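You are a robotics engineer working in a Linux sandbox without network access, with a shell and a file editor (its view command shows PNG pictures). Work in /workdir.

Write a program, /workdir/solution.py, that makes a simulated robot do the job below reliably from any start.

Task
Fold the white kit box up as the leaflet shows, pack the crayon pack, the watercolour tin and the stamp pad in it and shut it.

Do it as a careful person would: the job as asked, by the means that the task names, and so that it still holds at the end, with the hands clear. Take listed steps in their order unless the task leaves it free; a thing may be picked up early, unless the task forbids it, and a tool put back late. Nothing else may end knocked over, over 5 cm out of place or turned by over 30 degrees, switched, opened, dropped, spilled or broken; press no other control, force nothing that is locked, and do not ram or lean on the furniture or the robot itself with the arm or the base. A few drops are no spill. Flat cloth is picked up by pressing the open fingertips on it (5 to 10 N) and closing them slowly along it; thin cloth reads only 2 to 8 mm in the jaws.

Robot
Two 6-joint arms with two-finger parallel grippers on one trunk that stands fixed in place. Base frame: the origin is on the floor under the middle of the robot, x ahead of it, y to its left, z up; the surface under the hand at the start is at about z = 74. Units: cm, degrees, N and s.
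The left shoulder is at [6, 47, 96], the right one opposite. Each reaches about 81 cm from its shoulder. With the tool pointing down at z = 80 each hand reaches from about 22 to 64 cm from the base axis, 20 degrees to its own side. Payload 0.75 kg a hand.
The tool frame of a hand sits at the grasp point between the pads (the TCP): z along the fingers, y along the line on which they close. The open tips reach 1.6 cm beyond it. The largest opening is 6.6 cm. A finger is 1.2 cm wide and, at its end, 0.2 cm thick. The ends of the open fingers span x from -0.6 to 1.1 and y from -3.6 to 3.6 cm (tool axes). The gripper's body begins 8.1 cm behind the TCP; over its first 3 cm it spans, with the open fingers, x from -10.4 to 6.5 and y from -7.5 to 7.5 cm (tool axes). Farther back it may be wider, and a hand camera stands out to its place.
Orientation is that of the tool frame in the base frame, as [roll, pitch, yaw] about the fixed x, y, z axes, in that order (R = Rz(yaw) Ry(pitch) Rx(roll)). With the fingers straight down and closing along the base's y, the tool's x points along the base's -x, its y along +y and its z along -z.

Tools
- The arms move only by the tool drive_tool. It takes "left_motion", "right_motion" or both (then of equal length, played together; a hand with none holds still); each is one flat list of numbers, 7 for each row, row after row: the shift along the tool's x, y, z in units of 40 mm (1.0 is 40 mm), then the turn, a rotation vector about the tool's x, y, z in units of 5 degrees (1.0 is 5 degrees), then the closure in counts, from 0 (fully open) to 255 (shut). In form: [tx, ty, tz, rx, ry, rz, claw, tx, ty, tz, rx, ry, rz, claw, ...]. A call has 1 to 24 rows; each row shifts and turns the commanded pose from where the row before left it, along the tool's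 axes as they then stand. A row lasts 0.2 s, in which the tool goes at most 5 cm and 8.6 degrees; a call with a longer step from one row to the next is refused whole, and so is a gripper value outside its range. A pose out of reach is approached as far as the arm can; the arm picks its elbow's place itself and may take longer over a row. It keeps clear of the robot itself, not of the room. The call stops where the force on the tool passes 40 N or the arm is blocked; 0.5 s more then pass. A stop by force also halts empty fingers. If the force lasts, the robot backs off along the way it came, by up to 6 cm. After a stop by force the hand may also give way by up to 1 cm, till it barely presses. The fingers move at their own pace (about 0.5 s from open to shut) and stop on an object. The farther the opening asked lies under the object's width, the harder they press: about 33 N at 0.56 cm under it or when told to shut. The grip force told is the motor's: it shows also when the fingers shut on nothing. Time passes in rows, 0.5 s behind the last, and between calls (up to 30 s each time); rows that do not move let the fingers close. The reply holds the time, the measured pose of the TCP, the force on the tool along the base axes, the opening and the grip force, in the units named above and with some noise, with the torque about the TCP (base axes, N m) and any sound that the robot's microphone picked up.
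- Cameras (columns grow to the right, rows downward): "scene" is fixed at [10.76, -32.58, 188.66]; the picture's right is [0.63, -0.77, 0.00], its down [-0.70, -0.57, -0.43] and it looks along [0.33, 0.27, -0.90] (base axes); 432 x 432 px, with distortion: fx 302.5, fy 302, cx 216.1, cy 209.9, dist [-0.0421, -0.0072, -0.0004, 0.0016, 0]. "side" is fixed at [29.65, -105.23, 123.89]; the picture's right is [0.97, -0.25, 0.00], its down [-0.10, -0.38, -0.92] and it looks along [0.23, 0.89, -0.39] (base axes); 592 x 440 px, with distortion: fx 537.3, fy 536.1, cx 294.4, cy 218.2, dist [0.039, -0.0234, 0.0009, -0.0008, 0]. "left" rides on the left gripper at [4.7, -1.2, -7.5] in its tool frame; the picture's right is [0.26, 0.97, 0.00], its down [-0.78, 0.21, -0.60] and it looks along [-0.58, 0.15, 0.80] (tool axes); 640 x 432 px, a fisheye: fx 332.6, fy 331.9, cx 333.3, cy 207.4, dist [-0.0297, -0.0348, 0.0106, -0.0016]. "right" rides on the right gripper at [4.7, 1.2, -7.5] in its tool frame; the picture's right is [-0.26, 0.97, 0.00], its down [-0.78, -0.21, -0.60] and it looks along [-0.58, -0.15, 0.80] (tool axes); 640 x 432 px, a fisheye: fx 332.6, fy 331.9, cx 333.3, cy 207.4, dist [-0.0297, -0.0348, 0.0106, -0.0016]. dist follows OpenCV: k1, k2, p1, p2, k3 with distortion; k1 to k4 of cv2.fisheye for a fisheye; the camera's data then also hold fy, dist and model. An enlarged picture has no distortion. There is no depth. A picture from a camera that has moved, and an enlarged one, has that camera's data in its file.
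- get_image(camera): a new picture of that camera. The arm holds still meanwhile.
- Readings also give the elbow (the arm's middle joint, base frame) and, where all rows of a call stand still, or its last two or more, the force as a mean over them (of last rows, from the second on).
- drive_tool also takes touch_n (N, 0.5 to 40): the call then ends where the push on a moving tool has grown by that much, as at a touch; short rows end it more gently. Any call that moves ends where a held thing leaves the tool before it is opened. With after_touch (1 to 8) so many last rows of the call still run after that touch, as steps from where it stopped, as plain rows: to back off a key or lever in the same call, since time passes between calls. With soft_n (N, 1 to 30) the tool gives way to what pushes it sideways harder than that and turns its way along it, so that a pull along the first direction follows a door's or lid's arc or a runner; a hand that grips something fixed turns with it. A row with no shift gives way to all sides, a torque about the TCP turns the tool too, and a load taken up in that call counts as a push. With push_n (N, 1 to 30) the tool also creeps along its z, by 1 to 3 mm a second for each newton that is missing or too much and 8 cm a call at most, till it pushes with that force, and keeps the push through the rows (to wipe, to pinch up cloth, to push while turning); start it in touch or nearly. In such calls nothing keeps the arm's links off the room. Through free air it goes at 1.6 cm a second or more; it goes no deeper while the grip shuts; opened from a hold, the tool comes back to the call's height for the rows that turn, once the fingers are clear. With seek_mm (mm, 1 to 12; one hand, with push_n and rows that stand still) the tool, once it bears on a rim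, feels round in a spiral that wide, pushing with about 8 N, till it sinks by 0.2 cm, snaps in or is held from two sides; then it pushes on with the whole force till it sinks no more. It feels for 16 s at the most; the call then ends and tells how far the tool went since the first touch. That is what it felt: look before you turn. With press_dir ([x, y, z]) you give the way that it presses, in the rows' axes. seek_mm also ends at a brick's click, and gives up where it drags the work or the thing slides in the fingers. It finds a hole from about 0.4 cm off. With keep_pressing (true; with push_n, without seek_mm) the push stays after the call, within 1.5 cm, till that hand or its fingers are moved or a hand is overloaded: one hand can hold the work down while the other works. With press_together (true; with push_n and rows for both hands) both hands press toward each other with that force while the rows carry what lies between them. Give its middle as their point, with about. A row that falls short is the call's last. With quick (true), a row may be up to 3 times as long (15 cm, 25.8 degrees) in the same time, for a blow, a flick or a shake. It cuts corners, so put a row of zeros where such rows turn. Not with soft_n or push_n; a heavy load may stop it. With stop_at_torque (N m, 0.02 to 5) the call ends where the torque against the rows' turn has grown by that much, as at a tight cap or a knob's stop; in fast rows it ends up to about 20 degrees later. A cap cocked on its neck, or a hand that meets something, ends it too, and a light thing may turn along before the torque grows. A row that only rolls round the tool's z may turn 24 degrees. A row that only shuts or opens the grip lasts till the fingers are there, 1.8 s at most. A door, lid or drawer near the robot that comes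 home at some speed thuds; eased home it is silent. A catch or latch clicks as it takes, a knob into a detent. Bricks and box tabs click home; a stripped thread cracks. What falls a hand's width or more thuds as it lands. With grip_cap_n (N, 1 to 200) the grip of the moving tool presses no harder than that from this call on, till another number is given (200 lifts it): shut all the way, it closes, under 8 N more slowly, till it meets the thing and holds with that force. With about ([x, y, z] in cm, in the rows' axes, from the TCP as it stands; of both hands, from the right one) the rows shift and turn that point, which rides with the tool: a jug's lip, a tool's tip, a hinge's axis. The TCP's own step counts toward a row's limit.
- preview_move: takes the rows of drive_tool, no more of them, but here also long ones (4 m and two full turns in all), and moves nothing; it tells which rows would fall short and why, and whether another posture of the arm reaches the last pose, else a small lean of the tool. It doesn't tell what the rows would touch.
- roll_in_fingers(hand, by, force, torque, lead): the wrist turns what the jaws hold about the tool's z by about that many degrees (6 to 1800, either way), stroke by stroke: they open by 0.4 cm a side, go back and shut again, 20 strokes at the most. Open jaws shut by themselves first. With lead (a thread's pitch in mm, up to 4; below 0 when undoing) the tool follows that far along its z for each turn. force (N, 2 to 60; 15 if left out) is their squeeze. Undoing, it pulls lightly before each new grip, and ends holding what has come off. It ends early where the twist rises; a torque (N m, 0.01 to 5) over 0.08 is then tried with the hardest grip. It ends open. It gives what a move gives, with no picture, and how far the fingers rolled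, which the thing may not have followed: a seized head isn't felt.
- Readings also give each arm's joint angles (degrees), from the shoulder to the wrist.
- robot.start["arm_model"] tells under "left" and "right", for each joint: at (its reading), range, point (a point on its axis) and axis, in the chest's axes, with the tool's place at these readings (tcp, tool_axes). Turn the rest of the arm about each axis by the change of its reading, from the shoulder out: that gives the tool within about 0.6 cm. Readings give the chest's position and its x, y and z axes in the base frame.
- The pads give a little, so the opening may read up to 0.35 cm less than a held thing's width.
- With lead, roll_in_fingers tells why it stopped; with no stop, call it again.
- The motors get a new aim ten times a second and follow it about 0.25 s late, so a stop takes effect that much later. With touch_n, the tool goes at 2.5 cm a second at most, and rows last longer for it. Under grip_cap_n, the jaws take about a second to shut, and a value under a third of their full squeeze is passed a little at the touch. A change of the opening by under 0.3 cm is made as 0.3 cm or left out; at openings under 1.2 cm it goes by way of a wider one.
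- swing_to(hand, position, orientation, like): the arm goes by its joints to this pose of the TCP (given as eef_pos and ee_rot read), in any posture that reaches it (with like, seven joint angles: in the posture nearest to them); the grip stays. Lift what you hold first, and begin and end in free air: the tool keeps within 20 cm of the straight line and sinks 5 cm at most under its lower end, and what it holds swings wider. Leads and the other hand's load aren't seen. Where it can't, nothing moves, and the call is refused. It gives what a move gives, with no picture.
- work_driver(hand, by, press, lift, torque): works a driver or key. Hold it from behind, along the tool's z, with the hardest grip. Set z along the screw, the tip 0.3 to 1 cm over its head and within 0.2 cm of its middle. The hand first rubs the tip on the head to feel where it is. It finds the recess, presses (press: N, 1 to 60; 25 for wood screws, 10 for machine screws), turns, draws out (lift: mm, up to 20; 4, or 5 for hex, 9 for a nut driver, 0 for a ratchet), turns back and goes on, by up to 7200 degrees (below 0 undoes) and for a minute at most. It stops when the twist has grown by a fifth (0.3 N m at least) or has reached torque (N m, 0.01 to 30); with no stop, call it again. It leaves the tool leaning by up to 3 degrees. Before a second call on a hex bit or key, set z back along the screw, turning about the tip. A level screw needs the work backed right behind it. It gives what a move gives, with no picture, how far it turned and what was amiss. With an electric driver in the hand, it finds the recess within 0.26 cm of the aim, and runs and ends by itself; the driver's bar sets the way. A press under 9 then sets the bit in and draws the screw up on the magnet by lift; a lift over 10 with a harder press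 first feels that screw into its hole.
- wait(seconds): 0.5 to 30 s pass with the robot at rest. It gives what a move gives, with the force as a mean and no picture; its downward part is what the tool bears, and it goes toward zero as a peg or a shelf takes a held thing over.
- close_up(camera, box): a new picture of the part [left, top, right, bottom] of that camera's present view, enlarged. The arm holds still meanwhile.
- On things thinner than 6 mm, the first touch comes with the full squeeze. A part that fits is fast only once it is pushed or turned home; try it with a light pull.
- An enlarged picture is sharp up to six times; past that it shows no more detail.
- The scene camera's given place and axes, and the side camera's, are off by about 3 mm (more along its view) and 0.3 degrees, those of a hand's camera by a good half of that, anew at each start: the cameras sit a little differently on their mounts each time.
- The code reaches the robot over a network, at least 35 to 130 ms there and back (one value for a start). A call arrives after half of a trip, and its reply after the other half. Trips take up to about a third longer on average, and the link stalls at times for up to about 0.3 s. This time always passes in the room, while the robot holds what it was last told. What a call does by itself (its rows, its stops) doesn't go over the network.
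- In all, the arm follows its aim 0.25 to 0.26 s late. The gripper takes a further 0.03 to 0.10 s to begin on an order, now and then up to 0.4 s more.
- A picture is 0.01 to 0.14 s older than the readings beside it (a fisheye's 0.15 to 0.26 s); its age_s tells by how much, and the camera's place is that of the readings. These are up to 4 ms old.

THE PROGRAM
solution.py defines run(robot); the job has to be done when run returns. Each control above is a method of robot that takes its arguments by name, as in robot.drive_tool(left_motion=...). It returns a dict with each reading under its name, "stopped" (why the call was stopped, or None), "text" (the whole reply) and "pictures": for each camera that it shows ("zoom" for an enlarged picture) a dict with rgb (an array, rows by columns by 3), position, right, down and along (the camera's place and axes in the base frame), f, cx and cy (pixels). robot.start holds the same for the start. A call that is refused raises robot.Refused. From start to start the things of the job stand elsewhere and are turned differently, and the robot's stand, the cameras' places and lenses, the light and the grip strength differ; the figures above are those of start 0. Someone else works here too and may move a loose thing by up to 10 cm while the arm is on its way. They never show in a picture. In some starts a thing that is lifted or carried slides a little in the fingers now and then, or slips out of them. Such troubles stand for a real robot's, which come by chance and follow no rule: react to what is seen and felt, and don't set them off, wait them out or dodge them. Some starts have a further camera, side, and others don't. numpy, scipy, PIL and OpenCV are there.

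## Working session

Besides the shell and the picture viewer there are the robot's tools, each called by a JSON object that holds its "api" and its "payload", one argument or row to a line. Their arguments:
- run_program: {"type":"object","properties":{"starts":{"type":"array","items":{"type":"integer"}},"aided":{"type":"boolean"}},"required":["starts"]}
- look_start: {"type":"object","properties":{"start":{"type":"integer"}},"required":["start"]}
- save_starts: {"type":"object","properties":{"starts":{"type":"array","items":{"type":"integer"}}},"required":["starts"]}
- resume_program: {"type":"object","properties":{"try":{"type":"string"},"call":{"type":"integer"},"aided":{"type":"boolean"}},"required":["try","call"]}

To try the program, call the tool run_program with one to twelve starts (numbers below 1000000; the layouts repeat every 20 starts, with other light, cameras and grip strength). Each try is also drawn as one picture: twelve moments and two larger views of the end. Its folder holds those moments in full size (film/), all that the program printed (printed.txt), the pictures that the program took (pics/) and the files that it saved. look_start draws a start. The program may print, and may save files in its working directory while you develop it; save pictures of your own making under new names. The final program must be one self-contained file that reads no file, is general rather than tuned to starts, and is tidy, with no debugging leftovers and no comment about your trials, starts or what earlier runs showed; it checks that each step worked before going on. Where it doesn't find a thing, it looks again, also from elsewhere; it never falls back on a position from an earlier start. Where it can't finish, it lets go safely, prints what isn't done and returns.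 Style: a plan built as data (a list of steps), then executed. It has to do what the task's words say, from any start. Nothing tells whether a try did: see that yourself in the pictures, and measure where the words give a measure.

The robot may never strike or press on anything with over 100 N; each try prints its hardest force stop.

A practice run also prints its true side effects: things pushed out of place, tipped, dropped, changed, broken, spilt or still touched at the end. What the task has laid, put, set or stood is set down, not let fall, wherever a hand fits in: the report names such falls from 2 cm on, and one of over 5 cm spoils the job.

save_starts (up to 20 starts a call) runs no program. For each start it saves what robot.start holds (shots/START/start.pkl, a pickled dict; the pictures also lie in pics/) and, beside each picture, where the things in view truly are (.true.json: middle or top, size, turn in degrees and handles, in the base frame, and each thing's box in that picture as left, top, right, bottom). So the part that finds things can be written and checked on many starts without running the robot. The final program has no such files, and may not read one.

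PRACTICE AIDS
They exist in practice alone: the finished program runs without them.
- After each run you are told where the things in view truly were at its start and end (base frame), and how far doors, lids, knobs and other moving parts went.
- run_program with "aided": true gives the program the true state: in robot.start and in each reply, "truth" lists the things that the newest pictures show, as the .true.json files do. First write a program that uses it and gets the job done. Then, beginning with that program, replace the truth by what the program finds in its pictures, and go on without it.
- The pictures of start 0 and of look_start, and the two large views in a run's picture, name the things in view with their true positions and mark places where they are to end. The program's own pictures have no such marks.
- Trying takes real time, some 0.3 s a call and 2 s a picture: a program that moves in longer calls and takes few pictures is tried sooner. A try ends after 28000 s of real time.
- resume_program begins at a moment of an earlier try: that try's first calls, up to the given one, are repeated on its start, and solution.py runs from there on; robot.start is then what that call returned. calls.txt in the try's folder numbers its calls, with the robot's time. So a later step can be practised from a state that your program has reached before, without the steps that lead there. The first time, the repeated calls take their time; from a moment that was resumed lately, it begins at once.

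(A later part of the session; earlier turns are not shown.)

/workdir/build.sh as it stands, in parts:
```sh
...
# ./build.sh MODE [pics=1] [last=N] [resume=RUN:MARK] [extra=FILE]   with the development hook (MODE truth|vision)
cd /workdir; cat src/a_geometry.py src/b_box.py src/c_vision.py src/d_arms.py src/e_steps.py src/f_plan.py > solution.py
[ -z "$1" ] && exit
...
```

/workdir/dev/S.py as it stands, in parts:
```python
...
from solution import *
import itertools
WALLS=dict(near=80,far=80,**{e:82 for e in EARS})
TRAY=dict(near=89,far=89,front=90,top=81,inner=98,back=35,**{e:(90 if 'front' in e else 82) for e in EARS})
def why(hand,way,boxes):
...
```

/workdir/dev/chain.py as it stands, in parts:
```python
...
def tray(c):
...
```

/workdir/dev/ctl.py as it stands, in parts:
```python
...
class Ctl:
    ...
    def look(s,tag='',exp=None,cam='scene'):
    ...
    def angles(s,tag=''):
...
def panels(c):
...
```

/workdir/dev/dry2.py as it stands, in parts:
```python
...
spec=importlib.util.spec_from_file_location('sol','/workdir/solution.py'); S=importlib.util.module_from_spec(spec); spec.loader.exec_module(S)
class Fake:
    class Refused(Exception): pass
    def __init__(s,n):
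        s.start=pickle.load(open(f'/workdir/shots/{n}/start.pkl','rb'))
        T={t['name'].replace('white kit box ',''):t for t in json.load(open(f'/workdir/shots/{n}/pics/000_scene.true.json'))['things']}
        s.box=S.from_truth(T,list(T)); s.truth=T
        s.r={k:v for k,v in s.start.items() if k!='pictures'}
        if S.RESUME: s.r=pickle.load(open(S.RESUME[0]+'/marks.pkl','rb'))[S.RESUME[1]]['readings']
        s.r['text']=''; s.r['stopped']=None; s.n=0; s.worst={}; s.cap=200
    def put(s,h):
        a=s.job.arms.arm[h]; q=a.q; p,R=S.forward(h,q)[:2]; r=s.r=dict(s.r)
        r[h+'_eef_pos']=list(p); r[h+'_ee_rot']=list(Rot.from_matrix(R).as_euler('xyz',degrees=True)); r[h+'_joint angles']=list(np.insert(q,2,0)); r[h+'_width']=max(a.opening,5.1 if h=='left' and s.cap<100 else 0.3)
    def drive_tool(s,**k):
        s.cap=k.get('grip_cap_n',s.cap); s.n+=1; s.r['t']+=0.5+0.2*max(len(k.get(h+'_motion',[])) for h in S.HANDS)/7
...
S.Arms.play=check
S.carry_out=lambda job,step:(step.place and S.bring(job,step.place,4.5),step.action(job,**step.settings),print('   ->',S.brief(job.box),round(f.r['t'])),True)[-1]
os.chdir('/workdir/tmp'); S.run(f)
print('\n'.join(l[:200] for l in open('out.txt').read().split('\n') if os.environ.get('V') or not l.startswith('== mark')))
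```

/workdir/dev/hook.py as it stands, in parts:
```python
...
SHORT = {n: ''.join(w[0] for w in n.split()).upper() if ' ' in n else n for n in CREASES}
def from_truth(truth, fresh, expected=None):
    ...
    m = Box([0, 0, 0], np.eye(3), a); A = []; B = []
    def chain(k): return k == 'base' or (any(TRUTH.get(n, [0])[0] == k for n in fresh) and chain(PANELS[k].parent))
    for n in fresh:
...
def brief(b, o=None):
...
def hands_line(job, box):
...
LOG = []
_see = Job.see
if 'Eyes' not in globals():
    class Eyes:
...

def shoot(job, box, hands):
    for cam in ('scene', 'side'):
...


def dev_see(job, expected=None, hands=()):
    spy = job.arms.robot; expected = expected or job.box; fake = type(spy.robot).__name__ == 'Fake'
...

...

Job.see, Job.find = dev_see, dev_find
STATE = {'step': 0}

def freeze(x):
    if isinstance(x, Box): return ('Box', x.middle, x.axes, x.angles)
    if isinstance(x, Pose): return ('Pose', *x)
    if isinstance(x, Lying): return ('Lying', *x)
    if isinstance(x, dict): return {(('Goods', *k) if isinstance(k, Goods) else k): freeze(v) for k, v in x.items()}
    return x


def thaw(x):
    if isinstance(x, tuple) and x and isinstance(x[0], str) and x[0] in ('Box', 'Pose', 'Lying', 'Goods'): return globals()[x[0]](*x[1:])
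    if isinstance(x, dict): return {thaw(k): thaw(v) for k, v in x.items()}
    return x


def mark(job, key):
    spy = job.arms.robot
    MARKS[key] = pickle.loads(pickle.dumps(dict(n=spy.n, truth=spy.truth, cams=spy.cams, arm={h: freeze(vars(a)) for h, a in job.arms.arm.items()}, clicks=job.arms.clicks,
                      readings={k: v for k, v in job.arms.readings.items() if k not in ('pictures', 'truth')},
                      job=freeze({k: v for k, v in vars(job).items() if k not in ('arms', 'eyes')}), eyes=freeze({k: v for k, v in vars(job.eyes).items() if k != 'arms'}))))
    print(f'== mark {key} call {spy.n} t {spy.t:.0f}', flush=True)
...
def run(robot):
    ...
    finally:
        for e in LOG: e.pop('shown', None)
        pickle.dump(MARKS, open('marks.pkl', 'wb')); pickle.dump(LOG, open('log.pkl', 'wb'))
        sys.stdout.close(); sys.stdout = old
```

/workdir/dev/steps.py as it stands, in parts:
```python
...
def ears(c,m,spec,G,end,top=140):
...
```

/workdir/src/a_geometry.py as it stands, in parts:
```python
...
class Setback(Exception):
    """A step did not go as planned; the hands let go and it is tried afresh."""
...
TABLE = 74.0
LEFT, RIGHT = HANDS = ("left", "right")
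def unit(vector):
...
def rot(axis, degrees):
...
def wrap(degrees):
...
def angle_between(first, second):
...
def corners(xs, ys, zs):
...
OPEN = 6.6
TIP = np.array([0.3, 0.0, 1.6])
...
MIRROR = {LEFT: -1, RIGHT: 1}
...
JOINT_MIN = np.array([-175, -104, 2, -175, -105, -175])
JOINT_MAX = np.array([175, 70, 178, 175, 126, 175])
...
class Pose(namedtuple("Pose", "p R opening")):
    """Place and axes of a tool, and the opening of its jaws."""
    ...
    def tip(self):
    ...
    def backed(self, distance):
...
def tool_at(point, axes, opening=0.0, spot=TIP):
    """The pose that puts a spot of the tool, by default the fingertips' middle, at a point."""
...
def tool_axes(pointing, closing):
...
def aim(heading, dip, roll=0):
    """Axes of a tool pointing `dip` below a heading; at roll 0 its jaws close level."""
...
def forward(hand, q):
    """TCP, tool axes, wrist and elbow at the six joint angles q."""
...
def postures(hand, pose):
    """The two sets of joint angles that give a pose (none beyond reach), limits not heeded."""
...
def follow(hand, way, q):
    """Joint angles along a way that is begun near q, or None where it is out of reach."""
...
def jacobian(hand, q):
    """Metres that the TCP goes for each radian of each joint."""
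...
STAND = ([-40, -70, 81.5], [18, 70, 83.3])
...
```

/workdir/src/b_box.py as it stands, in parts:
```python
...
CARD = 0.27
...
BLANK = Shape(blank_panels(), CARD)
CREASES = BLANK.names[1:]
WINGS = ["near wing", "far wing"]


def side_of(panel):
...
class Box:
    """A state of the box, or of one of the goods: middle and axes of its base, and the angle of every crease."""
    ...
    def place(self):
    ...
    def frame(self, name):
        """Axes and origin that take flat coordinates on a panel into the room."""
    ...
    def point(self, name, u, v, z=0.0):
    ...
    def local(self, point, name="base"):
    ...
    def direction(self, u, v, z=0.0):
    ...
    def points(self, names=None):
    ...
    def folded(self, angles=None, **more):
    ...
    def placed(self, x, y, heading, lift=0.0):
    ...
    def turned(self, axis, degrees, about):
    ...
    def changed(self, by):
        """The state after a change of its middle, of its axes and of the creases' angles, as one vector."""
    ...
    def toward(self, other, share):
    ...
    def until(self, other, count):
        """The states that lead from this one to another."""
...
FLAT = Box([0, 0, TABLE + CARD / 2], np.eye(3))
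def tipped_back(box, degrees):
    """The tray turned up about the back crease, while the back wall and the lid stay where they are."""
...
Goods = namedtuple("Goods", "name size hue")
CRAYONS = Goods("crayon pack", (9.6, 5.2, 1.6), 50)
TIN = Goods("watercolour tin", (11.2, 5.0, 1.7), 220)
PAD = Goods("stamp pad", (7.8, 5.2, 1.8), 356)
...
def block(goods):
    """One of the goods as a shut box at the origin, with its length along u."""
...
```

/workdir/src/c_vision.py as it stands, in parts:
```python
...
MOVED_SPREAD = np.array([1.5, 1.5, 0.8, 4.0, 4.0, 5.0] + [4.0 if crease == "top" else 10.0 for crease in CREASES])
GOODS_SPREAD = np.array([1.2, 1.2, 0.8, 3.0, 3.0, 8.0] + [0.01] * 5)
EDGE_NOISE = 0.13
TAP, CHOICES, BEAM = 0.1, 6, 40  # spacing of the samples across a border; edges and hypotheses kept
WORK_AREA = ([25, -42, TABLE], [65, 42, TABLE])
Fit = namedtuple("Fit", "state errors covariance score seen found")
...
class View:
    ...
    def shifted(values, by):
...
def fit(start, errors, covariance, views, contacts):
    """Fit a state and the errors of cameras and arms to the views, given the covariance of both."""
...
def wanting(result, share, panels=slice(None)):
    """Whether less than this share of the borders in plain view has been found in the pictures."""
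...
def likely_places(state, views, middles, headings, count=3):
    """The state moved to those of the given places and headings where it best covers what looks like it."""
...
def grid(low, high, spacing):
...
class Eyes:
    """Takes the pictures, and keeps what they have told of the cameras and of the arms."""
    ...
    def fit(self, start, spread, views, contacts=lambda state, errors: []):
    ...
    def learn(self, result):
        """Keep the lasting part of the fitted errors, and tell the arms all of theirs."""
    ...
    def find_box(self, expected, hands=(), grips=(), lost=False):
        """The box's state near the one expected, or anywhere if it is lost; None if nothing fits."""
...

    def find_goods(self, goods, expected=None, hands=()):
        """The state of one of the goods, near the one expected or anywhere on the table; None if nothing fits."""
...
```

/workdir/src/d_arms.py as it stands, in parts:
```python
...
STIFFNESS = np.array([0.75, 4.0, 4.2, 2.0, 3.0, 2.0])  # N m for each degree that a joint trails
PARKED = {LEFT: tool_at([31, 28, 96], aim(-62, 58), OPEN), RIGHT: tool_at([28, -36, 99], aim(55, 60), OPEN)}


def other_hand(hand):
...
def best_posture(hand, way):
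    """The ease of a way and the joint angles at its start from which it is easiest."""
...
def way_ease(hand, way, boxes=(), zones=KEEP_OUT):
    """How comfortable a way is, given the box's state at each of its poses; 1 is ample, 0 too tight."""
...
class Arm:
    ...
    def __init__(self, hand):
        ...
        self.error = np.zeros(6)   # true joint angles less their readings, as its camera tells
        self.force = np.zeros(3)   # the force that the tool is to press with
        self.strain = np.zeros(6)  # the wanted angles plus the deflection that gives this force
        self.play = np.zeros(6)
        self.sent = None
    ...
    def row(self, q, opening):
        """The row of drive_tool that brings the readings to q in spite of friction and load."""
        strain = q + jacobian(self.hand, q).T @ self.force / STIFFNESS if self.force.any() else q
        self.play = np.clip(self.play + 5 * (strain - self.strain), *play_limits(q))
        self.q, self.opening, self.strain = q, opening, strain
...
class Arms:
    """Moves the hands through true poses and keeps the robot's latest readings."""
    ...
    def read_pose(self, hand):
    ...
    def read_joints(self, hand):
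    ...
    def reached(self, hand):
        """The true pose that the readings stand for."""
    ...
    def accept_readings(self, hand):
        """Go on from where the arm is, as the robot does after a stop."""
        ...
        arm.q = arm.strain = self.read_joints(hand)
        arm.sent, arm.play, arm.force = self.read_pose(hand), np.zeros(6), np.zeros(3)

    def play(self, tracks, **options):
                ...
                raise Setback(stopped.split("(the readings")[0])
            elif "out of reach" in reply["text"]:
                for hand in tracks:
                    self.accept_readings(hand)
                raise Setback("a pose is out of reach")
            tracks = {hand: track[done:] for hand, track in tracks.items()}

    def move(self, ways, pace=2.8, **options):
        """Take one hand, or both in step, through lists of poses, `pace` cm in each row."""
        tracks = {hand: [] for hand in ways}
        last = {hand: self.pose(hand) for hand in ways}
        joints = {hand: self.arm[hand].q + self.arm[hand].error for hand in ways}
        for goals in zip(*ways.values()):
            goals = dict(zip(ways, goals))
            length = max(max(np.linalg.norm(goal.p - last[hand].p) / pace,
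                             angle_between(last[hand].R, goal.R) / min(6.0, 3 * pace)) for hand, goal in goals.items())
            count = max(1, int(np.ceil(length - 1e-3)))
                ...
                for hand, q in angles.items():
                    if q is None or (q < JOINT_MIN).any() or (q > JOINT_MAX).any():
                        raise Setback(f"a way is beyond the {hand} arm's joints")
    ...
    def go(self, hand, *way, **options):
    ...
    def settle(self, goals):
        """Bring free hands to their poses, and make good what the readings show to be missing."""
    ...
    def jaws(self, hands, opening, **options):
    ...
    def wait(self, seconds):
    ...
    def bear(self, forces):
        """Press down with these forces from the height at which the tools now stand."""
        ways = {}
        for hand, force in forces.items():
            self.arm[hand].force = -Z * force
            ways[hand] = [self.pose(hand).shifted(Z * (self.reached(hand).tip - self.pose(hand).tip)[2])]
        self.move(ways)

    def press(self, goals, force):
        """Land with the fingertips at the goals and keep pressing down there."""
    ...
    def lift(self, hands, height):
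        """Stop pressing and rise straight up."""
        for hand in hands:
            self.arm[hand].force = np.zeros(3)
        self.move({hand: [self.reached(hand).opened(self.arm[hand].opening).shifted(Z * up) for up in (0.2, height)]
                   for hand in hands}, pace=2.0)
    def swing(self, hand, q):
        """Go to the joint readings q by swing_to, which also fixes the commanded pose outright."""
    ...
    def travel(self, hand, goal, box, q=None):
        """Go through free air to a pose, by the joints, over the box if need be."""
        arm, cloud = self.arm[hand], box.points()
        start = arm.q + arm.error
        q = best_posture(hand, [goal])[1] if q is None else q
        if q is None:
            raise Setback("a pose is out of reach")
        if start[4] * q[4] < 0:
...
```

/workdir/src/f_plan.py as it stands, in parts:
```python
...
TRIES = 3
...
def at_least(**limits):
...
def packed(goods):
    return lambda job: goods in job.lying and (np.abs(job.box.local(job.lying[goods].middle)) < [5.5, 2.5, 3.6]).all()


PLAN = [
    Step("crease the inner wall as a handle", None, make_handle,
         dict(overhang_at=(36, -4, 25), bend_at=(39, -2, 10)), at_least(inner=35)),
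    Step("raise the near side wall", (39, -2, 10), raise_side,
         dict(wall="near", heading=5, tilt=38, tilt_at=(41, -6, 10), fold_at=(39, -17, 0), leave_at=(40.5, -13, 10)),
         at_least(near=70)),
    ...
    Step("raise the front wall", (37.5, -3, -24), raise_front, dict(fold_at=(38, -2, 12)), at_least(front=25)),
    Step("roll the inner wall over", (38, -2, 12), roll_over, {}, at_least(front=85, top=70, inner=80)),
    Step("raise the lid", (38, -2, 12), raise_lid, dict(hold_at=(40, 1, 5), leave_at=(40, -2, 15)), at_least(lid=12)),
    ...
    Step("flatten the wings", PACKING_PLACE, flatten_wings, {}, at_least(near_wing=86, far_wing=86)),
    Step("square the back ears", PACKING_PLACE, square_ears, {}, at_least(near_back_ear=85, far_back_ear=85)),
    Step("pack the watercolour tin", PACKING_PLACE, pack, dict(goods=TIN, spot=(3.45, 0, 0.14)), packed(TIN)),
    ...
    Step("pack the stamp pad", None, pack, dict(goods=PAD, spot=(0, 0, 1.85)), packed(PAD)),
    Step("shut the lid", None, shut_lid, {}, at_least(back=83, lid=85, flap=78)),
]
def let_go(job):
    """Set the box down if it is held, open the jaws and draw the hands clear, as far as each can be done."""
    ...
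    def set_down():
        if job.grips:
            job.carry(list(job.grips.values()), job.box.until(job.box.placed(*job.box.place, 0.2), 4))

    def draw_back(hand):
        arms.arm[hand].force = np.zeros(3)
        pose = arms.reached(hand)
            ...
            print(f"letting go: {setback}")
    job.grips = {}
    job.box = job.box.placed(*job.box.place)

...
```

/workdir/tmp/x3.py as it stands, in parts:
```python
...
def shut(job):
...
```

```bash
cd /workdir; cp -r src src_084; python3 - <<'E'
p='src/d_arms.py'; s=open(p).read()
def sub(old,new):
    global s
    assert s.count(old)==1,(s.count(old),old)
    s=s.replace(old,new)
sub('''PARKED = {LEFT: tool_at([31, 28, 96], aim(-62, 58), OPEN), RIGHT: tool_at([28, -36, 99], aim(55, 60), OPEN)}
''','''LOAD_STEP = 4.0  # by how much a pressing force grows in one row
PARKED = {LEFT: tool_at([31, 28, 96], aim(-62, 58), OPEN), RIGHT: tool_at([28, -36, 99], aim(55, 60), OPEN)}
ASIDE = {LEFT: tool_at([40, 47, 101], aim(-70, 48), OPEN), RIGHT: tool_at([38, -48, 103], aim(65, 48), OPEN)}
''')
sub('''        self.force = np.zeros(3)   # the force that the tool is to press with
        self.strain = np.zeros(6)  # the wanted angles plus the deflection that gives this force
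''','''        self.force = 0.0           # the force that the tool is to press down with
        self.load = 0.0            # the part of it that has been taken up
        self.strain = np.zeros(6)  # the wanted angles plus the deflection that gives this load
''')
sub('''        strain = q + jacobian(self.hand, q).T @ self.force / STIFFNESS if self.force.any() else q
''','''        q, self.load = np.clip(q, JOINT_MIN + 1, JOINT_MAX - 1), min(self.force, self.load + LOAD_STEP)
        strain = q - jacobian(self.hand, q)[2] * self.load / STIFFNESS if self.load else q
''')
sub('''        arm.sent, arm.play, arm.force = self.read_pose(hand), np.zeros(6), np.zeros(3)
''','''        arm.sent, arm.play, arm.force, arm.load = self.read_pose(hand), np.zeros(6), 0.0, 0.0

    def accept_posture(self, hand):
        """Near its singular posture the wrist may have turned over; then plan on from the posture it is in."""
        arm, read = self.arm[hand], self.read_joints(hand)
        if np.abs(read - arm.q)[3:].max() > 60:
            choices = [read + wrap(q - read) for q in postures(hand, Pose(*forward(hand, arm.q)[:2], 0))]
            arm.q = arm.strain = min(choices, key=lambda q: np.abs(q - read).sum(), default=read)
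''')
sub('''            elif "out of reach" in reply["text"]:
                for hand in tracks:
                    self.accept_readings(hand)
                raise Setback("a pose is out of reach")
            tracks = {hand: track[done:] for hand, track in tracks.items()}
''','''            elif "out of reach" in reply["text"]:
                # The call ends with the row that fell short; after a near miss the others still follow.
                short = re.search(r"row (\\d+):.*short by ([\\d.]+) cm and ([\\d.]+) deg", reply["text"])
                if not short or float(short[2]) > 1.2 or float(short[3]) > 9:
                    for hand in tracks:
                        self.accept_readings(hand)
                    raise Setback("a pose is out of reach")
                done = int(short[1])
                for hand in tracks:
                    arm = self.arm[hand]
                    arm.sent = Pose(*forward(hand, self.read_joints(hand) + arm.strain - arm.q + arm.play)[:2], arm.opening)
            tracks = {hand: track[done:] for hand, track in tracks.items()}
        for hand in tracks:
            self.accept_posture(hand)
''')
sub('''(q < JOINT_MIN).any() or (q > JOINT_MAX).any():''','''(q < JOINT_MIN - 8).any() or (q > JOINT_MAX + 8).any():''')
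sub('''        ways = {}
        for hand, force in forces.items():
            self.arm[hand].force = -Z * force
            ways[hand] = [self.pose(hand).shifted(Z * (self.reached(hand).tip - self.pose(hand).tip)[2])]
        self.move(ways)
''','''        ways, rows = {}, 1 + int(max(0, *(force - self.arm[hand].load for hand, force in forces.items())) / LOAD_STEP)
        for hand, force in forces.items():
            self.arm[hand].force = force
            ways[hand] = [self.pose(hand).shifted(Z * (self.reached(hand).tip - self.pose(hand).tip)[2])] * rows
        self.move(ways)
''')
sub('''            self.arm[hand].force = np.zeros(3)
        self.move({hand: [self.reached''','''            self.arm[hand].force = 0.0
        self.move({hand: [self.reached''')
sub('''        arm, cloud = self.arm[hand], box.points()
        start = arm.q + arm.error
''','''        arm, cloud = self.arm[hand], box.points()
        if arm.force:
            self.lift([hand], 7)
        start = arm.q + arm.error
''')
open(p,'w').write(s)

p='src/c_vision.py'; s=open(p).read()
sub("GOODS_SPREAD = np.array([1.2, 1.2, 0.8, 3.0, 3.0, 8.0] + [0.01] * 5)","GOODS_SPREAD = np.array([1.2, 1.2, 0.5, 1.5, 1.5, 8.0] + [0.01] * 5)\nHELD_SPREAD = np.array([1.0, 1.0, 0.8, 8.0, 8.0, 4.0] + [0.01] * 5)")
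old=s[s.index("    def find_goods("):]
sub(old,'''    def find_goods(self, goods, expected=None, hands=(), spread=GOODS_SPREAD):
        """The state of one of the goods, near the one expected or anywhere on the table; None if nothing fits."""
        views = self.views(expected.points() if expected else corners(*zip(*WORK_AREA)), hands, goods.hue)
        starts = [expected] if expected else likely_places(
            block(goods).placed(0, 0, 0, 0.3), views[:len(self.fixed)], grid(*WORK_AREA, 1.5), np.arange(-180, 0, 15))
        best = max((self.fit(start, spread, views) for start in starts), key=lambda result: result.score)
        self.last = best, views
        if wanting(best, 0.6 if expected else 0.45) or best.found.sum() < 4:
            return None
        if hands:
            self.learn(best)
        return best.state
''')
sub("WORK_AREA = ([25, -42, TABLE], [65, 42, TABLE])","WORK_AREA = ([25, -42, TABLE], [65, 48, TABLE])")
open(p,'w').write(s)
E
cat > src/e_steps.py <<'E'


# ---------------------------------------------------------------- handling the box

# A pinch on a panel: where the fingertips lie on it and which way the tool points along it, both
# in the flat blank's axes, and whether the tool's y is the panel's inward (1) or outward normal.
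# A panel that lies too low for the hand is met at a slant: its `lead` is what the jaws fold it by.
Grip = namedtuple("Grip", "hand panel spot heading face lead", defaults=[0])
UNDERSIDE = np.array([0.85, 0.0, 1.6])  # the lower edge of the shut fingertips
KNUCKLE = np.array([1.3, 0.0, -0.4])    # a spot of their underside, farther back


def pinch(box, grip, opening=0.0):
    axes = box.frame(grip.panel)[0]
    return tool_at(box.point(grip.panel, *grip.spot),
                   tool_axes(axes @ rot(Z, grip.heading)[:, 0], axes[:, 2] * grip.face), opening)


def ear_grip(hand, ear, heading, face):
    return Grip(hand, ear, (12.7 * side_of(ear), 12.2 if "front" in ear else -12.3), heading, face)


def held(box, grips):
    return box.folded({grip.panel: box.angles[grip.panel] + grip.lead for grip in grips})


def way_in(box, grip, opening=4.0, depth=6.0):
    """The pose before a pinch, and the pose in which the open jaws straddle the panel."""
    pose = tool_at(pinch(box, grip).tip, pinch(held(box, [grip]), grip).R, opening)
    lowest = pose.tip[2] - abs(pose.R[2, 1]) * (opening / 2 + 0.2) - abs(pose.R[2, 0]) * 0.5
    pose = pose.shifted(Z * max(0.0, TABLE + 0.7 - lowest))
    return [pose.shifted(-depth * pinch(box, grip).R[:, 2]), pose]


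def grip_ease(grip, box, states):
    return way_ease(grip.hand, way_in(box, grip) + [pinch(state, grip) for state in states], [box, box, *states])


def first_easy(options, ease, enough=0.6):
    """The first of some options that is easy enough; failing that the easiest, if it beats the earlier ones clearly."""
    best, best_ease = None, -np.inf
    for option in options:
        value = ease(option)
        if value >= enough:
            return option
        if value > best_ease + 0.15:
            best, best_ease = option, value
    return best


def variants(grip):
    return [grip._replace(heading=grip.heading + skew, face=grip.face * flip)
            for flip in (1, -1) for skew in (0, 10, -10, 20, -20)]


def distance_to(box, place):
    """How far the box's corners are from where they would be at a place."""
    return np.hypot(*(box.middle[:2] - place[:2])) + abs(wrap(box.heading - place[2])) / 4


class Job:
    """The arms, the eyes and the latest state of the things, with the moves that all steps share."""

    def __init__(self, robot):
        self.arms = Arms(robot)
        self.eyes = Eyes(self.arms)
        self.box = FLAT.placed(*np.mean(WORK_AREA, 0)[:2], 0)
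        self.lying = {}
        self.grips = {}

    def see(self, expected=None, hands=(), lost=False):
        """Look at the box; if it is not about as expected, look over the whole table with all cameras."""
        expected, grips = expected or self.box, list(self.grips.values())
        box = (None if lost else self.eyes.find_box(expected, hands, grips)) or self.eyes.find_box(expected, HANDS, grips, lost=True)
        if not box:
            raise Setback("the box is not seen")
        self.box = box
        return box

    def find(self, goods, expected=None, hands=(), spread=GOODS_SPREAD):
        """Look at one of the goods, where it is expected or else over the whole table."""
        self.lying[goods] = expected and self.eyes.find_goods(goods, expected, hands, spread) or self.eyes.find_goods(goods)
        if not self.lying[goods]:
            raise Setback(f"the {goods.name} is not seen")
        return self.lying[goods]

    def search(self, look):
        """Look with the arms parked and, if that shows nothing, from elsewhere."""
        for lookout in (PARKED, ASIDE):
            for hand in HANDS:
                self.arms.swing(hand, best_posture(hand, [lookout[hand]])[1])
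            try:
                return look()
            except Setback as setback:
                failure = setback
        raise failure

    def easiest(self, hand, ways, yielding=False):
        """Of ways that are functions of the box, the first that is comfortable, else the least tight."""
        boxes = () if yielding else itertools.repeat(self.box)
        way = first_easy(ways, lambda way: way_ease(hand, way(self.box), boxes), 1.0)
        if best_posture(hand, way(self.box))[0] < -0.6:
            raise Setback(f"the box is out of the {hand} hand's reach")
        return way

    def approach(self, ways):
        """Bring hands to the starts of their ways, which are functions of the box, and look there."""
        for _ in range(3):
            before = {hand: way(self.box) for hand, way in ways.items()}
            for hand, way in before.items():
                self.arms.travel(hand, way[0], self.box, best_posture(hand, way)[1])
            self.see(hands=list(ways))
            starts = {hand: way(self.box)[0] for hand, way in ways.items()}
            if all(np.linalg.norm(starts[hand].p - before[hand][0].p) < 2.5 for hand in ways):
                return self.arms.move({hand: [start] for hand, start in starts.items()})
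        raise Setback("the box keeps moving")

    def take(self, grips, states=lambda box: [], opening=4.5, depth=6.0):
        """Pinch panels, in postures that suit the states through which they are to be carried."""
        def way(grip):
            return lambda box: way_in(box, grip, opening, depth) + [pinch(state, grip) for state in states(held(box, grips))]

        course = states(held(self.box, grips))
        grips = [first_easy(variants(grip), lambda option: grip_ease(option, self.box, course), 0.45) for grip in grips]
        self.approach({grip.hand: way(grip) for grip in grips})
        self.arms.settle({grip.hand: way_in(self.box, grip, opening)[1] for grip in grips})
        self.box = held(self.box, grips)
        self.arms.move({grip.hand: [pinch(self.box, grip, opening / 2 if grip.lead else 0.0)] for grip in grips})
        self.shut_on(grips)
        return self.see()

    def shut_on(self, grips):
        self.arms.jaws([grip.hand for grip in grips], 0.0)
        self.grips.update({grip.hand: grip for grip in grips})
        self.check_hold()

    def check_hold(self):
        empty = [grip for hand, grip in self.grips.items() if not 0.08 < self.arms.width(hand) < 1.0]
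        for grip in empty:
            del self.grips[grip.hand]
        if empty:
            raise Setback(f"the {empty[0].hand} hand does not hold the {empty[0].panel} panel")

    def carry(self, states, pace=2.5):
        """Lead the pinched panels through states of the box."""
        ways = {}
        for hand, grip in self.grips.items():
            tool, axes = self.arms.reached(hand), self.box.frame(grip.panel)[0]
            spot = self.box.local(tool.p, grip.panel)
            ways[hand] = [Pose(state.point(grip.panel, *spot), state.frame(grip.panel)[0] @ axes.T @ tool.R, 0.0)
                          for state in states]
        try:
            self.arms.move(ways, pace)
        except Setback:
            tool = self.arms.reached(hand)
            self.box = states[np.argmin([np.linalg.norm(pose.p - tool.p) + angle_between(pose.R, tool.R) / 10 for pose in ways[hand]])]
            raise
        self.box = states[-1]
        self.check_hold()

    def release(self, hands, opening=3.2, depth=6.0):
        self.grips = {hand: grip for hand, grip in self.grips.items() if hand not in hands}
        self.arms.jaws(hands, opening)
        self.arms.move({hand: [self.arms.pose(hand).backed(depth)] for hand in hands})

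    def hold_down(self, hand, spot, axes, force):
        """Keep a spot of the blank on the table with the shut fingertips; `axes` turn with the box."""
        def finger(box):
            return tool_at(box.placed(*box.place)(*spot), rot(Z, box.heading) @ axes)

        self.approach({hand: lambda box: [finger(box).shifted(Z * 8), finger(box)]})
        self.arms.press({hand: finger(self.box)}, force)

    def park(self, hands=HANDS):
        for hand in hands:
            self.arms.park(hand, self.box)


# ---------------------------------------------------------------- the steps: side walls and ears

SET = 0.58  # the share of its largest angle that a crease keeps


def drag(job, place):
    """Slide the flat blank under two fingertips, stroke by stroke; the right one goes on pressing."""
    arms, goal = job.arms, job.box.placed(*place)
    spots = {LEFT: [(2, 14), (2, 10), (-3, 10)], RIGHT: [(0, -28), (-4, -26), (-4, -21)]}
    forces, contacts = {LEFT: 15, RIGHT: 7}, {}

    def finger(box, spot, axes):
        return tool_at(box(*spot, CARD), axes)

    def land(hand):
        options = [(spot, aim(40 * MIRROR[hand], dip)) for spot in spots[hand] for dip in (78, 68, 58)]
        states = [job.box, *job.box.until(goal, 2)]
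        contacts[hand] = first_easy(options, lambda option: way_ease(hand, [finger(box, *option) for box in states]), 1.0)
        job.approach({hand: lambda box: [finger(box, *contacts[hand]).shifted(Z * up) for up in (7, 0)]})
        arms.press({hand: finger(job.box, *contacts[hand])}, forces[hand])

    for hand in HANDS:
        land(hand)
    for _ in range(14):
        touched = {hand: job.box.local(arms.reached(hand).tip) for hand in HANDS}
        shifts = {hand: (goal(*spot) - job.box(*spot)) * [1, 1, 0] for hand, spot in touched.items()}
        longest = max(np.linalg.norm(shift) for shift in shifts.values())
        if longest < 0.5:
            return arms.lift([LEFT], 7)
        slipped = [hand for hand in HANDS if np.linalg.norm(touched[hand][:2] - contacts[hand][0]) > 4]
        if slipped:
            arms.lift(slipped[:1], 5)
            land(slipped[0])
            continue
        share = min(1.0, 7 / longest)
        arms.move({hand: [arms.pose(hand).shifted(shift * share)] for hand, shift in shifts.items()}, pace=1.2)
        job.see(job.box.toward(goal, share))
    raise Setback("the blank does not follow the fingers")


def make_handle(job, overhang_at, bend_at):
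    """Pinch the inner wall where it overhangs the table, and crease it so that it stands up."""
    arms = job.arms
    drag(job, overhang_at)
    box = job.see(hands=[LEFT])
    axes, lower_tip = aim(-100, 55, -120), TIP + Y * OPEN / 2

    def outside(box):
        return tool_at(box(-7.2, 19.1, -CARD / 2) + Y * 1.5, axes, OPEN, lower_tip)

    arms.travel(LEFT, outside(box).shifted([1, 1, 6]), box)
    box = job.see(hands=[LEFT])
    arms.settle({LEFT: outside(box).shifted(Z * 1.5)})
    arms.go(LEFT, *(outside(box).shifted(by) for by in ([0, 0, -1.5], [0, -3, -1.5], [0, -4.2, 1])), pace=0.7)
    start = arms.pose(LEFT).p + axes @ lower_tip
    arms.go(LEFT, *(tool_at(start + Z * 4 * f ** 0.7 - box.direction(0, f), rot(box.direction(1, 0), -20 * f) @ axes,
                            OPEN * (1 - f), TIP + Y * OPEN * (1 - f) / 2) for f in np.linspace(0, 1, 7)[1:]))
    job.shut_on([Grip(LEFT, "inner", (-7.7, 15.8), -90, -1)])
    job.park([RIGHT])
    box = job.see(box.turned(box.direction(1, 0), 6, box(0, -13)).folded(front=7, top=10, inner=11), HANDS)
    flat = FLAT.placed(*bend_at, 0.3)
    job.carry(box.until(flat.folded(top=10, inner=60), 2) + [flat.folded(top=14, inner=98)], pace=2.0)
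    arms.wait(3)
    job.carry([FLAT.placed(*bend_at).folded(top=4, inner=55)], pace=2.0)
    job.release([LEFT])


def tilted(box, side, degrees, pivot=14.0):
    """The box with one side raised, turned about a line on its other side."""
    return box.turned(box.direction(0, 1), -side * degrees, box(-pivot * side, 0))


def raise_side(job, wall, heading, tilt, tilt_at, fold_at, leave_at):
    """The left hand tilts the blank by its handle; the right hand takes a side wall and overbends it."""
    side = side_of(wall)
    handle, grip = Grip(LEFT, "inner", (6 * side, 16.0), -90, -1), Grip(RIGHT, wall, (11 * side, -1), heading, -1)

    def raising(box):
        return [tilted(box.toward(box.placed(*tilt_at), f), side, tilt * f) for f in (0.25, 0.5, 0.75, 1)]

    def lowering(box):
        start, end = box.placed(*tilt_at), box.placed(*fold_at, 0.3)
        return [tilted(start.toward(end, f), side, tilt * (1 - f), 11.4 + 2 * side).folded({wall: 90 * f ** 0.8})
                for f in np.linspace(0, 1, 9)[1:]]

    if job.box.angles[wall] > 45:
        box = job.take([grip], lambda box: box.until(box.placed(*fold_at).folded({wall: 137}), 6))
        job.carry(box.until(box.placed(*fold_at, 0.3).folded({wall: 90}), 4))
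    else:
        job.carry(raising(job.take([handle], raising, opening=3.2)))
        job.see()
        job.take([grip], lowering, opening=OPEN, depth=6.5)
        job.release([LEFT])
        job.park([LEFT])
        job.carry(lowering(job.see(hands=[LEFT])))
    box = job.see(hands=[LEFT])
    upright = box.placed(*fold_at, 0.3).folded({wall: 90})
    over = upright.folded({wall: 137})
    job.carry(box.until(over, 4))
    job.arms.wait(8)
    job.carry(over.until(upright, 3) + upright.until(box.placed(*leave_at, 0.1).folded({wall: 82}), 2))
    job.release([RIGHT])
    job.park([RIGHT])


def fold_ears(job, grips, fold_at, leave_at):
    """Overbend two ears that lie crosswise, one in each hand."""
    def bent(box, place, share):
        return box.placed(*place).folded({grip.panel: share * (147 if "front" in grip.panel else 157) for grip in grips})

    def folding(box):
        return box.until(bent(box, fold_at, 1.0), 12)

    box = job.take(grips, folding, opening=5.0)
    job.carry(folding(box))
    job.arms.wait(8)
    eased = bent(box, fold_at, SET)
    job.carry(job.box.until(eased, 6) + eased.until(bent(box, leave_at, SET), 6))
    job.release(HANDS, 2.7)
    job.park()


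# ---------------------------------------------------------------- the steps: back crease and front wall

def sliding(box, place):
    return box.until(box.placed(*place, 0.2), 3) + [box.placed(*place)]


def handles(box):
    """The pinches by which the box can be moved as it now stands."""
    if box.angles["top"] + box.angles["inner"] > 35 and box.angles["front"] < 20:
        yield from (Grip(LEFT, "inner", (u, 16.1), skew - 90, -1) for u in (0, -5, 5) for skew in (0, 22, -22))
    for skew, wall, hand, face in itertools.product((0, 25, -25), ("near", "far"), HANDS, (1, -1)):
        if box.angles[wall] > 60:
            yield Grip(hand, wall, (12.6 * side_of(wall), 0), 90 + 90 * side_of(wall) + skew, face)


def bring(job, place, tolerance):
    """Slide the box to a place, in as many goes as the arms' reach makes necessary."""
    for _ in range(5):
        box = job.box
        if distance_to(box, place) < tolerance:
            return
        for share in (1.0, 0.6, 0.35):
            stop = box.toward(box.placed(*place), share).place
            grip = first_easy(handles(box), lambda grip: grip_ease(grip, box, sliding(box, stop)), 0.9)
            if not grip:
                raise Setback("the box has nothing to be taken by")
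            if grip_ease(grip, box, sliding(box, stop)) > 0.5:
                break
        job.park([other_hand(grip.hand)])
        job.carry(sliding(job.take([grip], lambda box: sliding(box, stop), opening=3.2), stop))
        job.release([grip.hand])
        job.park([grip.hand])
        job.see(hands=HANDS)
    raise Setback("the box cannot be brought to its place")


def crease_back(job, tip_at, leave_at):
    """Tip the tray while the back wall is held down, so that the lid comes to stand off the table."""
    def tipping(box):
        return [tipped_back(box.folded(back=0, lid=0, inner=min(box.angles["inner"], 97 - box.angles["top"] - degrees)), degrees)
                for degrees in np.linspace(0, 84, 9)[1:]]

    box = job.take([Grip(LEFT, "inner", (-5, 16.2), -68, -1)],
                   lambda box: sliding(box, tip_at) + tipping(box.placed(*tip_at)), opening=3.2)
    job.carry(sliding(box, tip_at))
    job.hold_down(RIGHT, (0, -13, CARD), aim(60, 55), 10)
    box = job.see()
    box = box.placed(*box.place)
    job.carry(tipping(box))
    job.arms.wait(3)
    job.carry(tipping(box)[-2:3:-1])
    job.park([RIGHT])
    job.carry(tipping(box)[3::-1] + sliding(box.folded(back=13, inner=72), leave_at))
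    job.release([LEFT])
    job.box = job.box.folded(inner=52)


def hold_base(job):
    if not job.arms.arm[RIGHT].force:
        job.hold_down(RIGHT, (0, -1, CARD), aim(60, 66, 180), 13)


def raise_front(job, fold_at):
    """Crease the front wall by the handle, while the right hand holds the base down."""
    def raising(box):
        half, up = box.folded(front=45, inner=48), box.folded(front=87, inner=14)
        return box.until(half, 4) + half.until(up, 4)

    job.park([RIGHT])
    box = job.take([Grip(LEFT, "inner", (4, 16.1), -90, -1)],
                   lambda box: sliding(box, fold_at) + raising(box.placed(*fold_at)), opening=3.2)
    job.carry(sliding(box, fold_at))
    hold_base(job)
    job.carry(raising(job.see()), pace=2.0)
    job.arms.wait(2)
    job.carry(job.box.until(job.box.folded(front=30, inner=78), 4), pace=2.0)
    job.arms.wait(2)
    job.carry([job.box.folded(front=44, inner=48)], pace=2.0)
    job.release([LEFT], depth=5.0)


def rolled(box, front, slope):
    """The box with its front wall at an angle, and the inner wall sloping down from that by so much."""
    return box.folded(front=front, inner=180 + slope - front - box.angles["top"])


def push_inner_wall(job):
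    """The left fingertips raise the front wall by the inner wall, and press this down on the ears.

    The ears stand too high as long as the side walls lean out, and these right themselves only slowly.
    """
    arms, upright, reach = job.arms, 84, 3.2

    def finger(box):
        return tool_at(box.point("inner", 6.0, 14.12 + reach, -CARD / 2), aim(box.heading - 108, 44), 0.0, UNDERSIDE)

    def rolling(box):
        slope = sum(box.angles[name] for name in ("front", "top", "inner")) - 180
        stages = [rolled(box, front, max(slope, angle)) for front, angle in ((62, -60), (75, -32), (upright - 3, -10))]
        return [finger(box).shifted(-2.5 * box.frame("inner")[0][:, 2]), *map(finger, (box, *stages))]

    job.approach({LEFT: rolling})
    arms.go(LEFT, *rolling(job.box)[1:], pace=0.9)
    box = rolled(job.box, upright - 3, -10)
    for _ in range(20):
        height = box.local(arms.reached(LEFT).tip)[2] - 0.4
        slope = np.degrees(np.arcsin(np.clip((6.05 - height) / reach, -0.6, 0.8)))
        box = job.see(rolled(box, box.angles["front"], slope), [LEFT])
        if slope > 26:
            return
        step = box.local(finger(rolled(box, upright, slope + 6)).tip) - box.local(finger(rolled(box, box.angles["front"], slope)).tip)
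        arms.go(LEFT, arms.pose(LEFT).shifted(box.direction(0, np.clip(0.6 * step[1], -0.35, 0.35))))
        arms.bear({LEFT: 14})
        arms.wait(2.5)
    raise Setback("the inner wall does not go down")


def squeeze_home(job):
    """The right jaws fold the inner wall against the front wall, and the left fingers press it into its slots."""
    arms = job.arms

    def straddle(box, height):
        inside, outside = (np.interp(height, [2.0, 2.5, 3.2, 4.1], v) for v in ([6.6, 5.9, 5.2, 4.9], [8.6, 8.7, 9.0, 10.0]))
        axes = rot(box.direction(0, 1), -9) @ tool_axes(-Z, box.direction(0, -1))
        return tool_at(box(-5.4, (inside + outside) / 2, height), axes, outside - inside)

    def on_ridge(box):
        return tool_at(box(5.5, 7.8, 5.8), aim(box.heading - 97, 20), 0.0, KNUCKLE)

    job.approach({RIGHT: lambda box: [straddle(box, height) for height in (9, 4, 2)]})
    box = job.box
    arms.settle({RIGHT: straddle(box, 5.0)})
    for _ in range(14):
        height = box.local(arms.reached(RIGHT).tip)[2]
        if height < 2.7:
            break
        arms.go(RIGHT, straddle(box, max(height - 0.65, 2.0)), pace=0.5)
        arms.wait(1)
        job.see(rolled(job.box, 86, np.interp(height, [2, 4.5], [65, 30])))
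    else:
        raise Setback("the jaws do not get down over the inner wall")
    arms.lift([LEFT], 2.5)
    arms.go(RIGHT, straddle(box, 2.0), pace=0.5)
    arms.jaws([RIGHT], 0.0)
    arms.go(LEFT, on_ridge(box).shifted(Z * 2.5))
    box = job.see(box.folded(front=90, top=45, inner=125, near=89, far=89, **dict.fromkeys(FRONT_EARS, 90)), HANDS)
    clicks = arms.clicks
    arms.press({LEFT: on_ridge(box)}, 12)
    for force in (16, 18, 20, 20, 22, 22, 24, 24, 24):
        arms.bear({LEFT: force})
        arms.jaws([RIGHT], 1.4)
        arms.wait(3)
        arms.jaws([RIGHT], 0.0)
        arms.wait(1)
        job.see()
        if arms.clicks >= clicks + 2:
            break
    arms.bear({LEFT: 6})
    arms.jaws([RIGHT], 3.5)
    arms.lift([RIGHT], 8)
    arms.lift([LEFT], 6)
    job.box = box.folded(front=90, top=82, inner=97) if arms.clicks > clicks else box.folded(front=55, top=45, inner=60)


def roll_over(job):
    """Roll the inner wall over the front ears and squeeze it home until its tabs click."""
    hold_base(job)
    push_inner_wall(job)
    squeeze_home(job)
    job.park()


# ---------------------------------------------------------------- the steps: the lid

def on_its_back(box):
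    """The box with its back wall pressed flat on the table; the light tray then tips up."""
    return tipped_back(box.placed(*box.place).folded(back=0), box.angles["back"])


def hold_back_wall(job, force):
    job.hold_down(LEFT, (0, -11.2, CARD), aim(-90, 52), force)
    return job.see(on_its_back(job.box), [LEFT])


def raise_lid(job, hold_at, leave_at):
    """Swing the lid up by its flap while the back wall is held; it sinks back to where its edges can be taken."""
    def swinging(box):
        return [box.folded(lid=lid, flap=max(5, 40 - lid)) for lid in range(15, 86, 14)]

    box = job.take([Grip(RIGHT, "flap", (-2, -31.2), 85, 1, 35)],
                   lambda box: sliding(box, hold_at) + swinging(on_its_back(box.placed(*hold_at))), depth=5.0)
    job.carry(sliding(box, hold_at))
    job.carry(swinging(hold_back_wall(job, 13)))
    job.arms.wait(3)
    job.carry(job.box.until(job.box.folded(lid=32), 4))
    job.park([LEFT])
    job.carry(sliding(job.see(hands=[LEFT]).folded(back=12, lid=30, flap=15), leave_at))
    job.release([RIGHT], 2.5, 5.0)


def bending(box, panel, over, fold_at, leave_at):
    """States in which an edge of the lid is overbent against the table, and those that lead on from there."""
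    flat = box.placed(*fold_at).folded({panel: 70}, back=2, lid=1)
    bent, eased = flat.folded({panel: over}), flat.folded({panel: SET * over})
    return (box.until(flat, 5) + flat.until(bent, 4),
            bent.until(eased, 4) + eased.until(eased.placed(*leave_at).folded(back=14, lid=25), 5))


def fold_lid_edge(job, grip, **fold):
    box = job.take([grip], lambda box: sum(bending(box, grip.panel, **fold), []), depth=5.0)
    over, back = bending(box, grip.panel, **fold)
    job.carry(over)
    job.arms.wait(3)
    job.carry(back, pace=2.0)
    job.release([RIGHT], 2.5, 5.0)


def flatten_wings(job):
    """Press both wings down flat on the lid, so that they come to stand square."""
    arms = job.arms

    def strokes(wing, turn, dip, roll):
        def way(box):
            side, lid = side_of(wing), box.angles["lid"]
            level = lid + np.degrees(np.arcsin(box.frame("lid")[0][2, 1]))
            spots = [box.point("lid", 13.3 * side, -22, 3.2) + Z * up for up in (5, 0)]
            spots += [box.folded({wing: angle}, lid=lid).point(wing, 12.35 * side, -22, -0.35)
                      for lid, angle in ((lid, 95), (lid, 124), (level, 138), (level, 155), (level, 171))]
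            return [tool_at(spot, aim(box.heading + 90 + turn * side, dip, roll)) for spot in spots]
        return way

    hold_back_wall(job, 12)
    for wing in (wing for wing in WINGS if job.box.angles[wing] < 92):
        stroke = job.easiest(RIGHT, [strokes(wing, *pose) for pose in itertools.product((25, 10, -5), (58, 70), (0, 180))])
        job.approach({RIGHT: stroke})
        way = stroke(job.box)
        arms.go(RIGHT, *way[1:], pace=1.0)
        arms.bear({RIGHT: 5})
        arms.wait(5)
        arms.lift([RIGHT], 0.8)
        arms.go(RIGHT, *way[-2:1:-1], pace=0.4)
        arms.go(RIGHT, way[1], way[0])
        job.see(job.box.folded({wing: 100}, lid=8), HANDS)
    job.park()
    job.box = job.box.placed(*job.box.place)


def square_ears(job):
    """Overbend the back ears once more: one that stands out blocks the back wall."""
    job.hold_down(LEFT, (0, 7.8, 5.5), aim(-90, 45), 14)
    for ear in BACK_EARS:
        if job.box.angles[ear] < 87:
            def folding(box, ear=ear):
                return box.until(box.folded({ear: 158}), 6)

            job.carry(folding(job.take([ear_grip(RIGHT, ear, 90 + side_of(ear) * 80, 1)], folding, opening=3.5, depth=5.0)))
            job.arms.wait(8)
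            job.carry(job.box.until(job.box.folded({ear: 92}), 5))
            job.release([RIGHT], 2.5, 5.0)
    job.park()


# ---------------------------------------------------------------- the steps: packing and shutting

def riding(state, before, after):
    """The state of a held thing after the tool has gone from one pose to another."""
    turn = after.R @ before.R.T
    return Box(after.p + turn @ (state.middle - before.p), turn @ state.axes, state.angles, state.shape)


def pack(job, goods, spot):
    """Take one of the goods across its width and set it down on a spot of the tray."""
    arms, width = job.arms, goods.size[1]

    def taking(lying, turn, dip):
        """The poses from which the camera sees it, above it and around it."""
        pose = tool_at(lying.middle + Z * 0.45, aim(wrap(2 * lying.heading + 180) / 2 - 90 + turn, dip), OPEN)
        return [pose.shifted(Z * 7 - 6 * unit(pose.R[:, 2] * [1, 1, 0])), pose.shifted(Z * 3), pose]

    def placing(box, dip):
        pose = tool_at(box(*spot) + Z * 0.45, aim(box.heading - 90, dip))
        return [pose.shifted(Z * (8 - spot[2])), pose]

    def check_hold():
        if abs(arms.width(LEFT) - width) > 0.8:
            raise Setback(f"the hand does not hold the {goods.name}")

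    lying = job.search(lambda: job.find(goods))
    for _ in range(3):
        turn, dip = first_easy(itertools.product((0, 180), (74, 66, 82, 58)), lambda option: way_ease(
            LEFT, taking(lying, *option) + placing(job.box, option[1]), zones=[STAND]), 1.0)
        arms.travel(LEFT, taking(lying, turn, dip)[0], job.box)
        before, lying = lying, job.find(goods, lying, [LEFT])
        if np.linalg.norm(lying.middle - before.middle) < 1.0:
            break
    _, above, around = taking(lying, turn, dip)
    arms.settle({LEFT: above})
    arms.go(LEFT, arms.pose(LEFT).shifted(around.p - above.p), pace=0.6)
    arms.jaws([LEFT], 0.0, grip_cap_n=11)
    check_hold()
    taken, job.lying[goods] = arms.reached(LEFT), None
    arms.go(LEFT, arms.pose(LEFT).shifted(Z * 7), placing(job.box, dip)[0])
    check_hold()
    box = job.see()
    carried = job.find(goods, riding(lying, taken, arms.reached(LEFT)), [LEFT], HELD_SPREAD)
    slid = (carried.middle - arms.reached(LEFT).tip) * [1, 1, 0]
    above, down = (pose.shifted(-slid) for pose in placing(box, dip))
    arms.settle({LEFT: above})
    arms.go(LEFT, down.shifted(Z * 1.5), pace=1.5)
    arms.settle({LEFT: down})
    check_hold()
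    arms.jaws([LEFT], width + 0.7, grip_cap_n=200)
    arms.lift([LEFT], 9)
    arms.go(LEFT, arms.pose(LEFT).shifted(box.direction(0, 6)))
    job.find(goods, block(goods).placed(*box(*spot)[:2], box.heading - 90, spot[2]), [LEFT])


def fork(box, upper, lower, roll):
    """The pose with a fingertip at each of two points of the box's middle plane, and the hand above their line."""
    pointing = np.cross(box.direction(1, 0), upper - lower)
    return tool_at((upper + lower) / 2, tool_axes(-np.sign(pointing[2]) * pointing, (upper - lower) * roll),
                   np.linalg.norm(upper - lower))


def raise_back(job):
    """Push the lid and the back wall up from beneath; they sink back to where the open jaws can span them."""
    def pushes(roll):
        def way(box):
            spots = [(box(0, -34, 4.5), 33), (box(0, -25.5, 3.0), 33)]
            spots += [(box.folded(back=back, lid=lid).point("lid", 0, -13.47 - out, -0.3), dip)
                      for back, lid, out, dip in ((20, 24, 9.8, 5), (50, 28, 9.9, 8), (78, 33, 10.1, 22),
                                                  (91, 36, 10.2, 32), (91, 50, 10.4, 38))]
            return [tool_at(spot, aim(box.heading + 90, dip, roll)) for spot, dip in spots]
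        return way

    push = job.easiest(RIGHT, [pushes(90), pushes(-90)], yielding=True)
    job.approach({RIGHT: push})
    way = push(job.box)
    job.arms.go(RIGHT, *way[1:], pace=1.2)
    job.arms.wait(3)
    job.arms.go(RIGHT, *way[-2:1:-1], way[2].backed(4), pace=1.5)
    job.see(job.box.folded(back=39, lid=22))


def shut_lid(job):
    """The right jaws span back wall and lid and tilt them up; the left jaws span lid and flap and tuck it in."""
    arms = job.arms

    def pushes(roll):
        def way(box):
            return [fork(box, box(0, v, z) + box.direction(*rot(X, -dip)[:, 2]) * OPEN, box(0, v, z), roll)
                    for v, z, dip in ((-24, 3.6, 24), (-12, 3.5, 23), (-8.5, 3.9, 24), (-8.5, 3.9, 42))]
        return way

    def tucks(roll):
        def way(box):
            def top(lid):
                return box.folded(lid=lid + 90 - box.angles["back"]).point("lid", 0, -27.4, -CARD / 2)

            def side(lid, flap):
                return box.folded(lid=lid + 90 - box.angles["back"], flap=flap).point("flap", 0, -31.2, -CARD / 2)

            now = box.angles["back"] + box.angles["lid"] - 90
            first = fork(box, top(now), side(now, 100), roll)
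            return [first.backed(4).shifted(Z * 0.8), first.backed(2).shifted(Z * 0.5), first,
                    *(fork(box, top(lid), side(lid, flap), roll) for lid, flap in ((68, 104), (74, 104), (79, 99))),
                    *(fork(box, top(lid), box(0, v, z), roll) for lid, v, z in ((80, 9.0, 6.0), (85, 9.1, 4.3), (91, 8.4, 2.8)))]
        return way

    roll = max((1, -1), key=lambda roll: way_ease(LEFT, tucks(roll)(job.box.folded(back=90, lid=55))))
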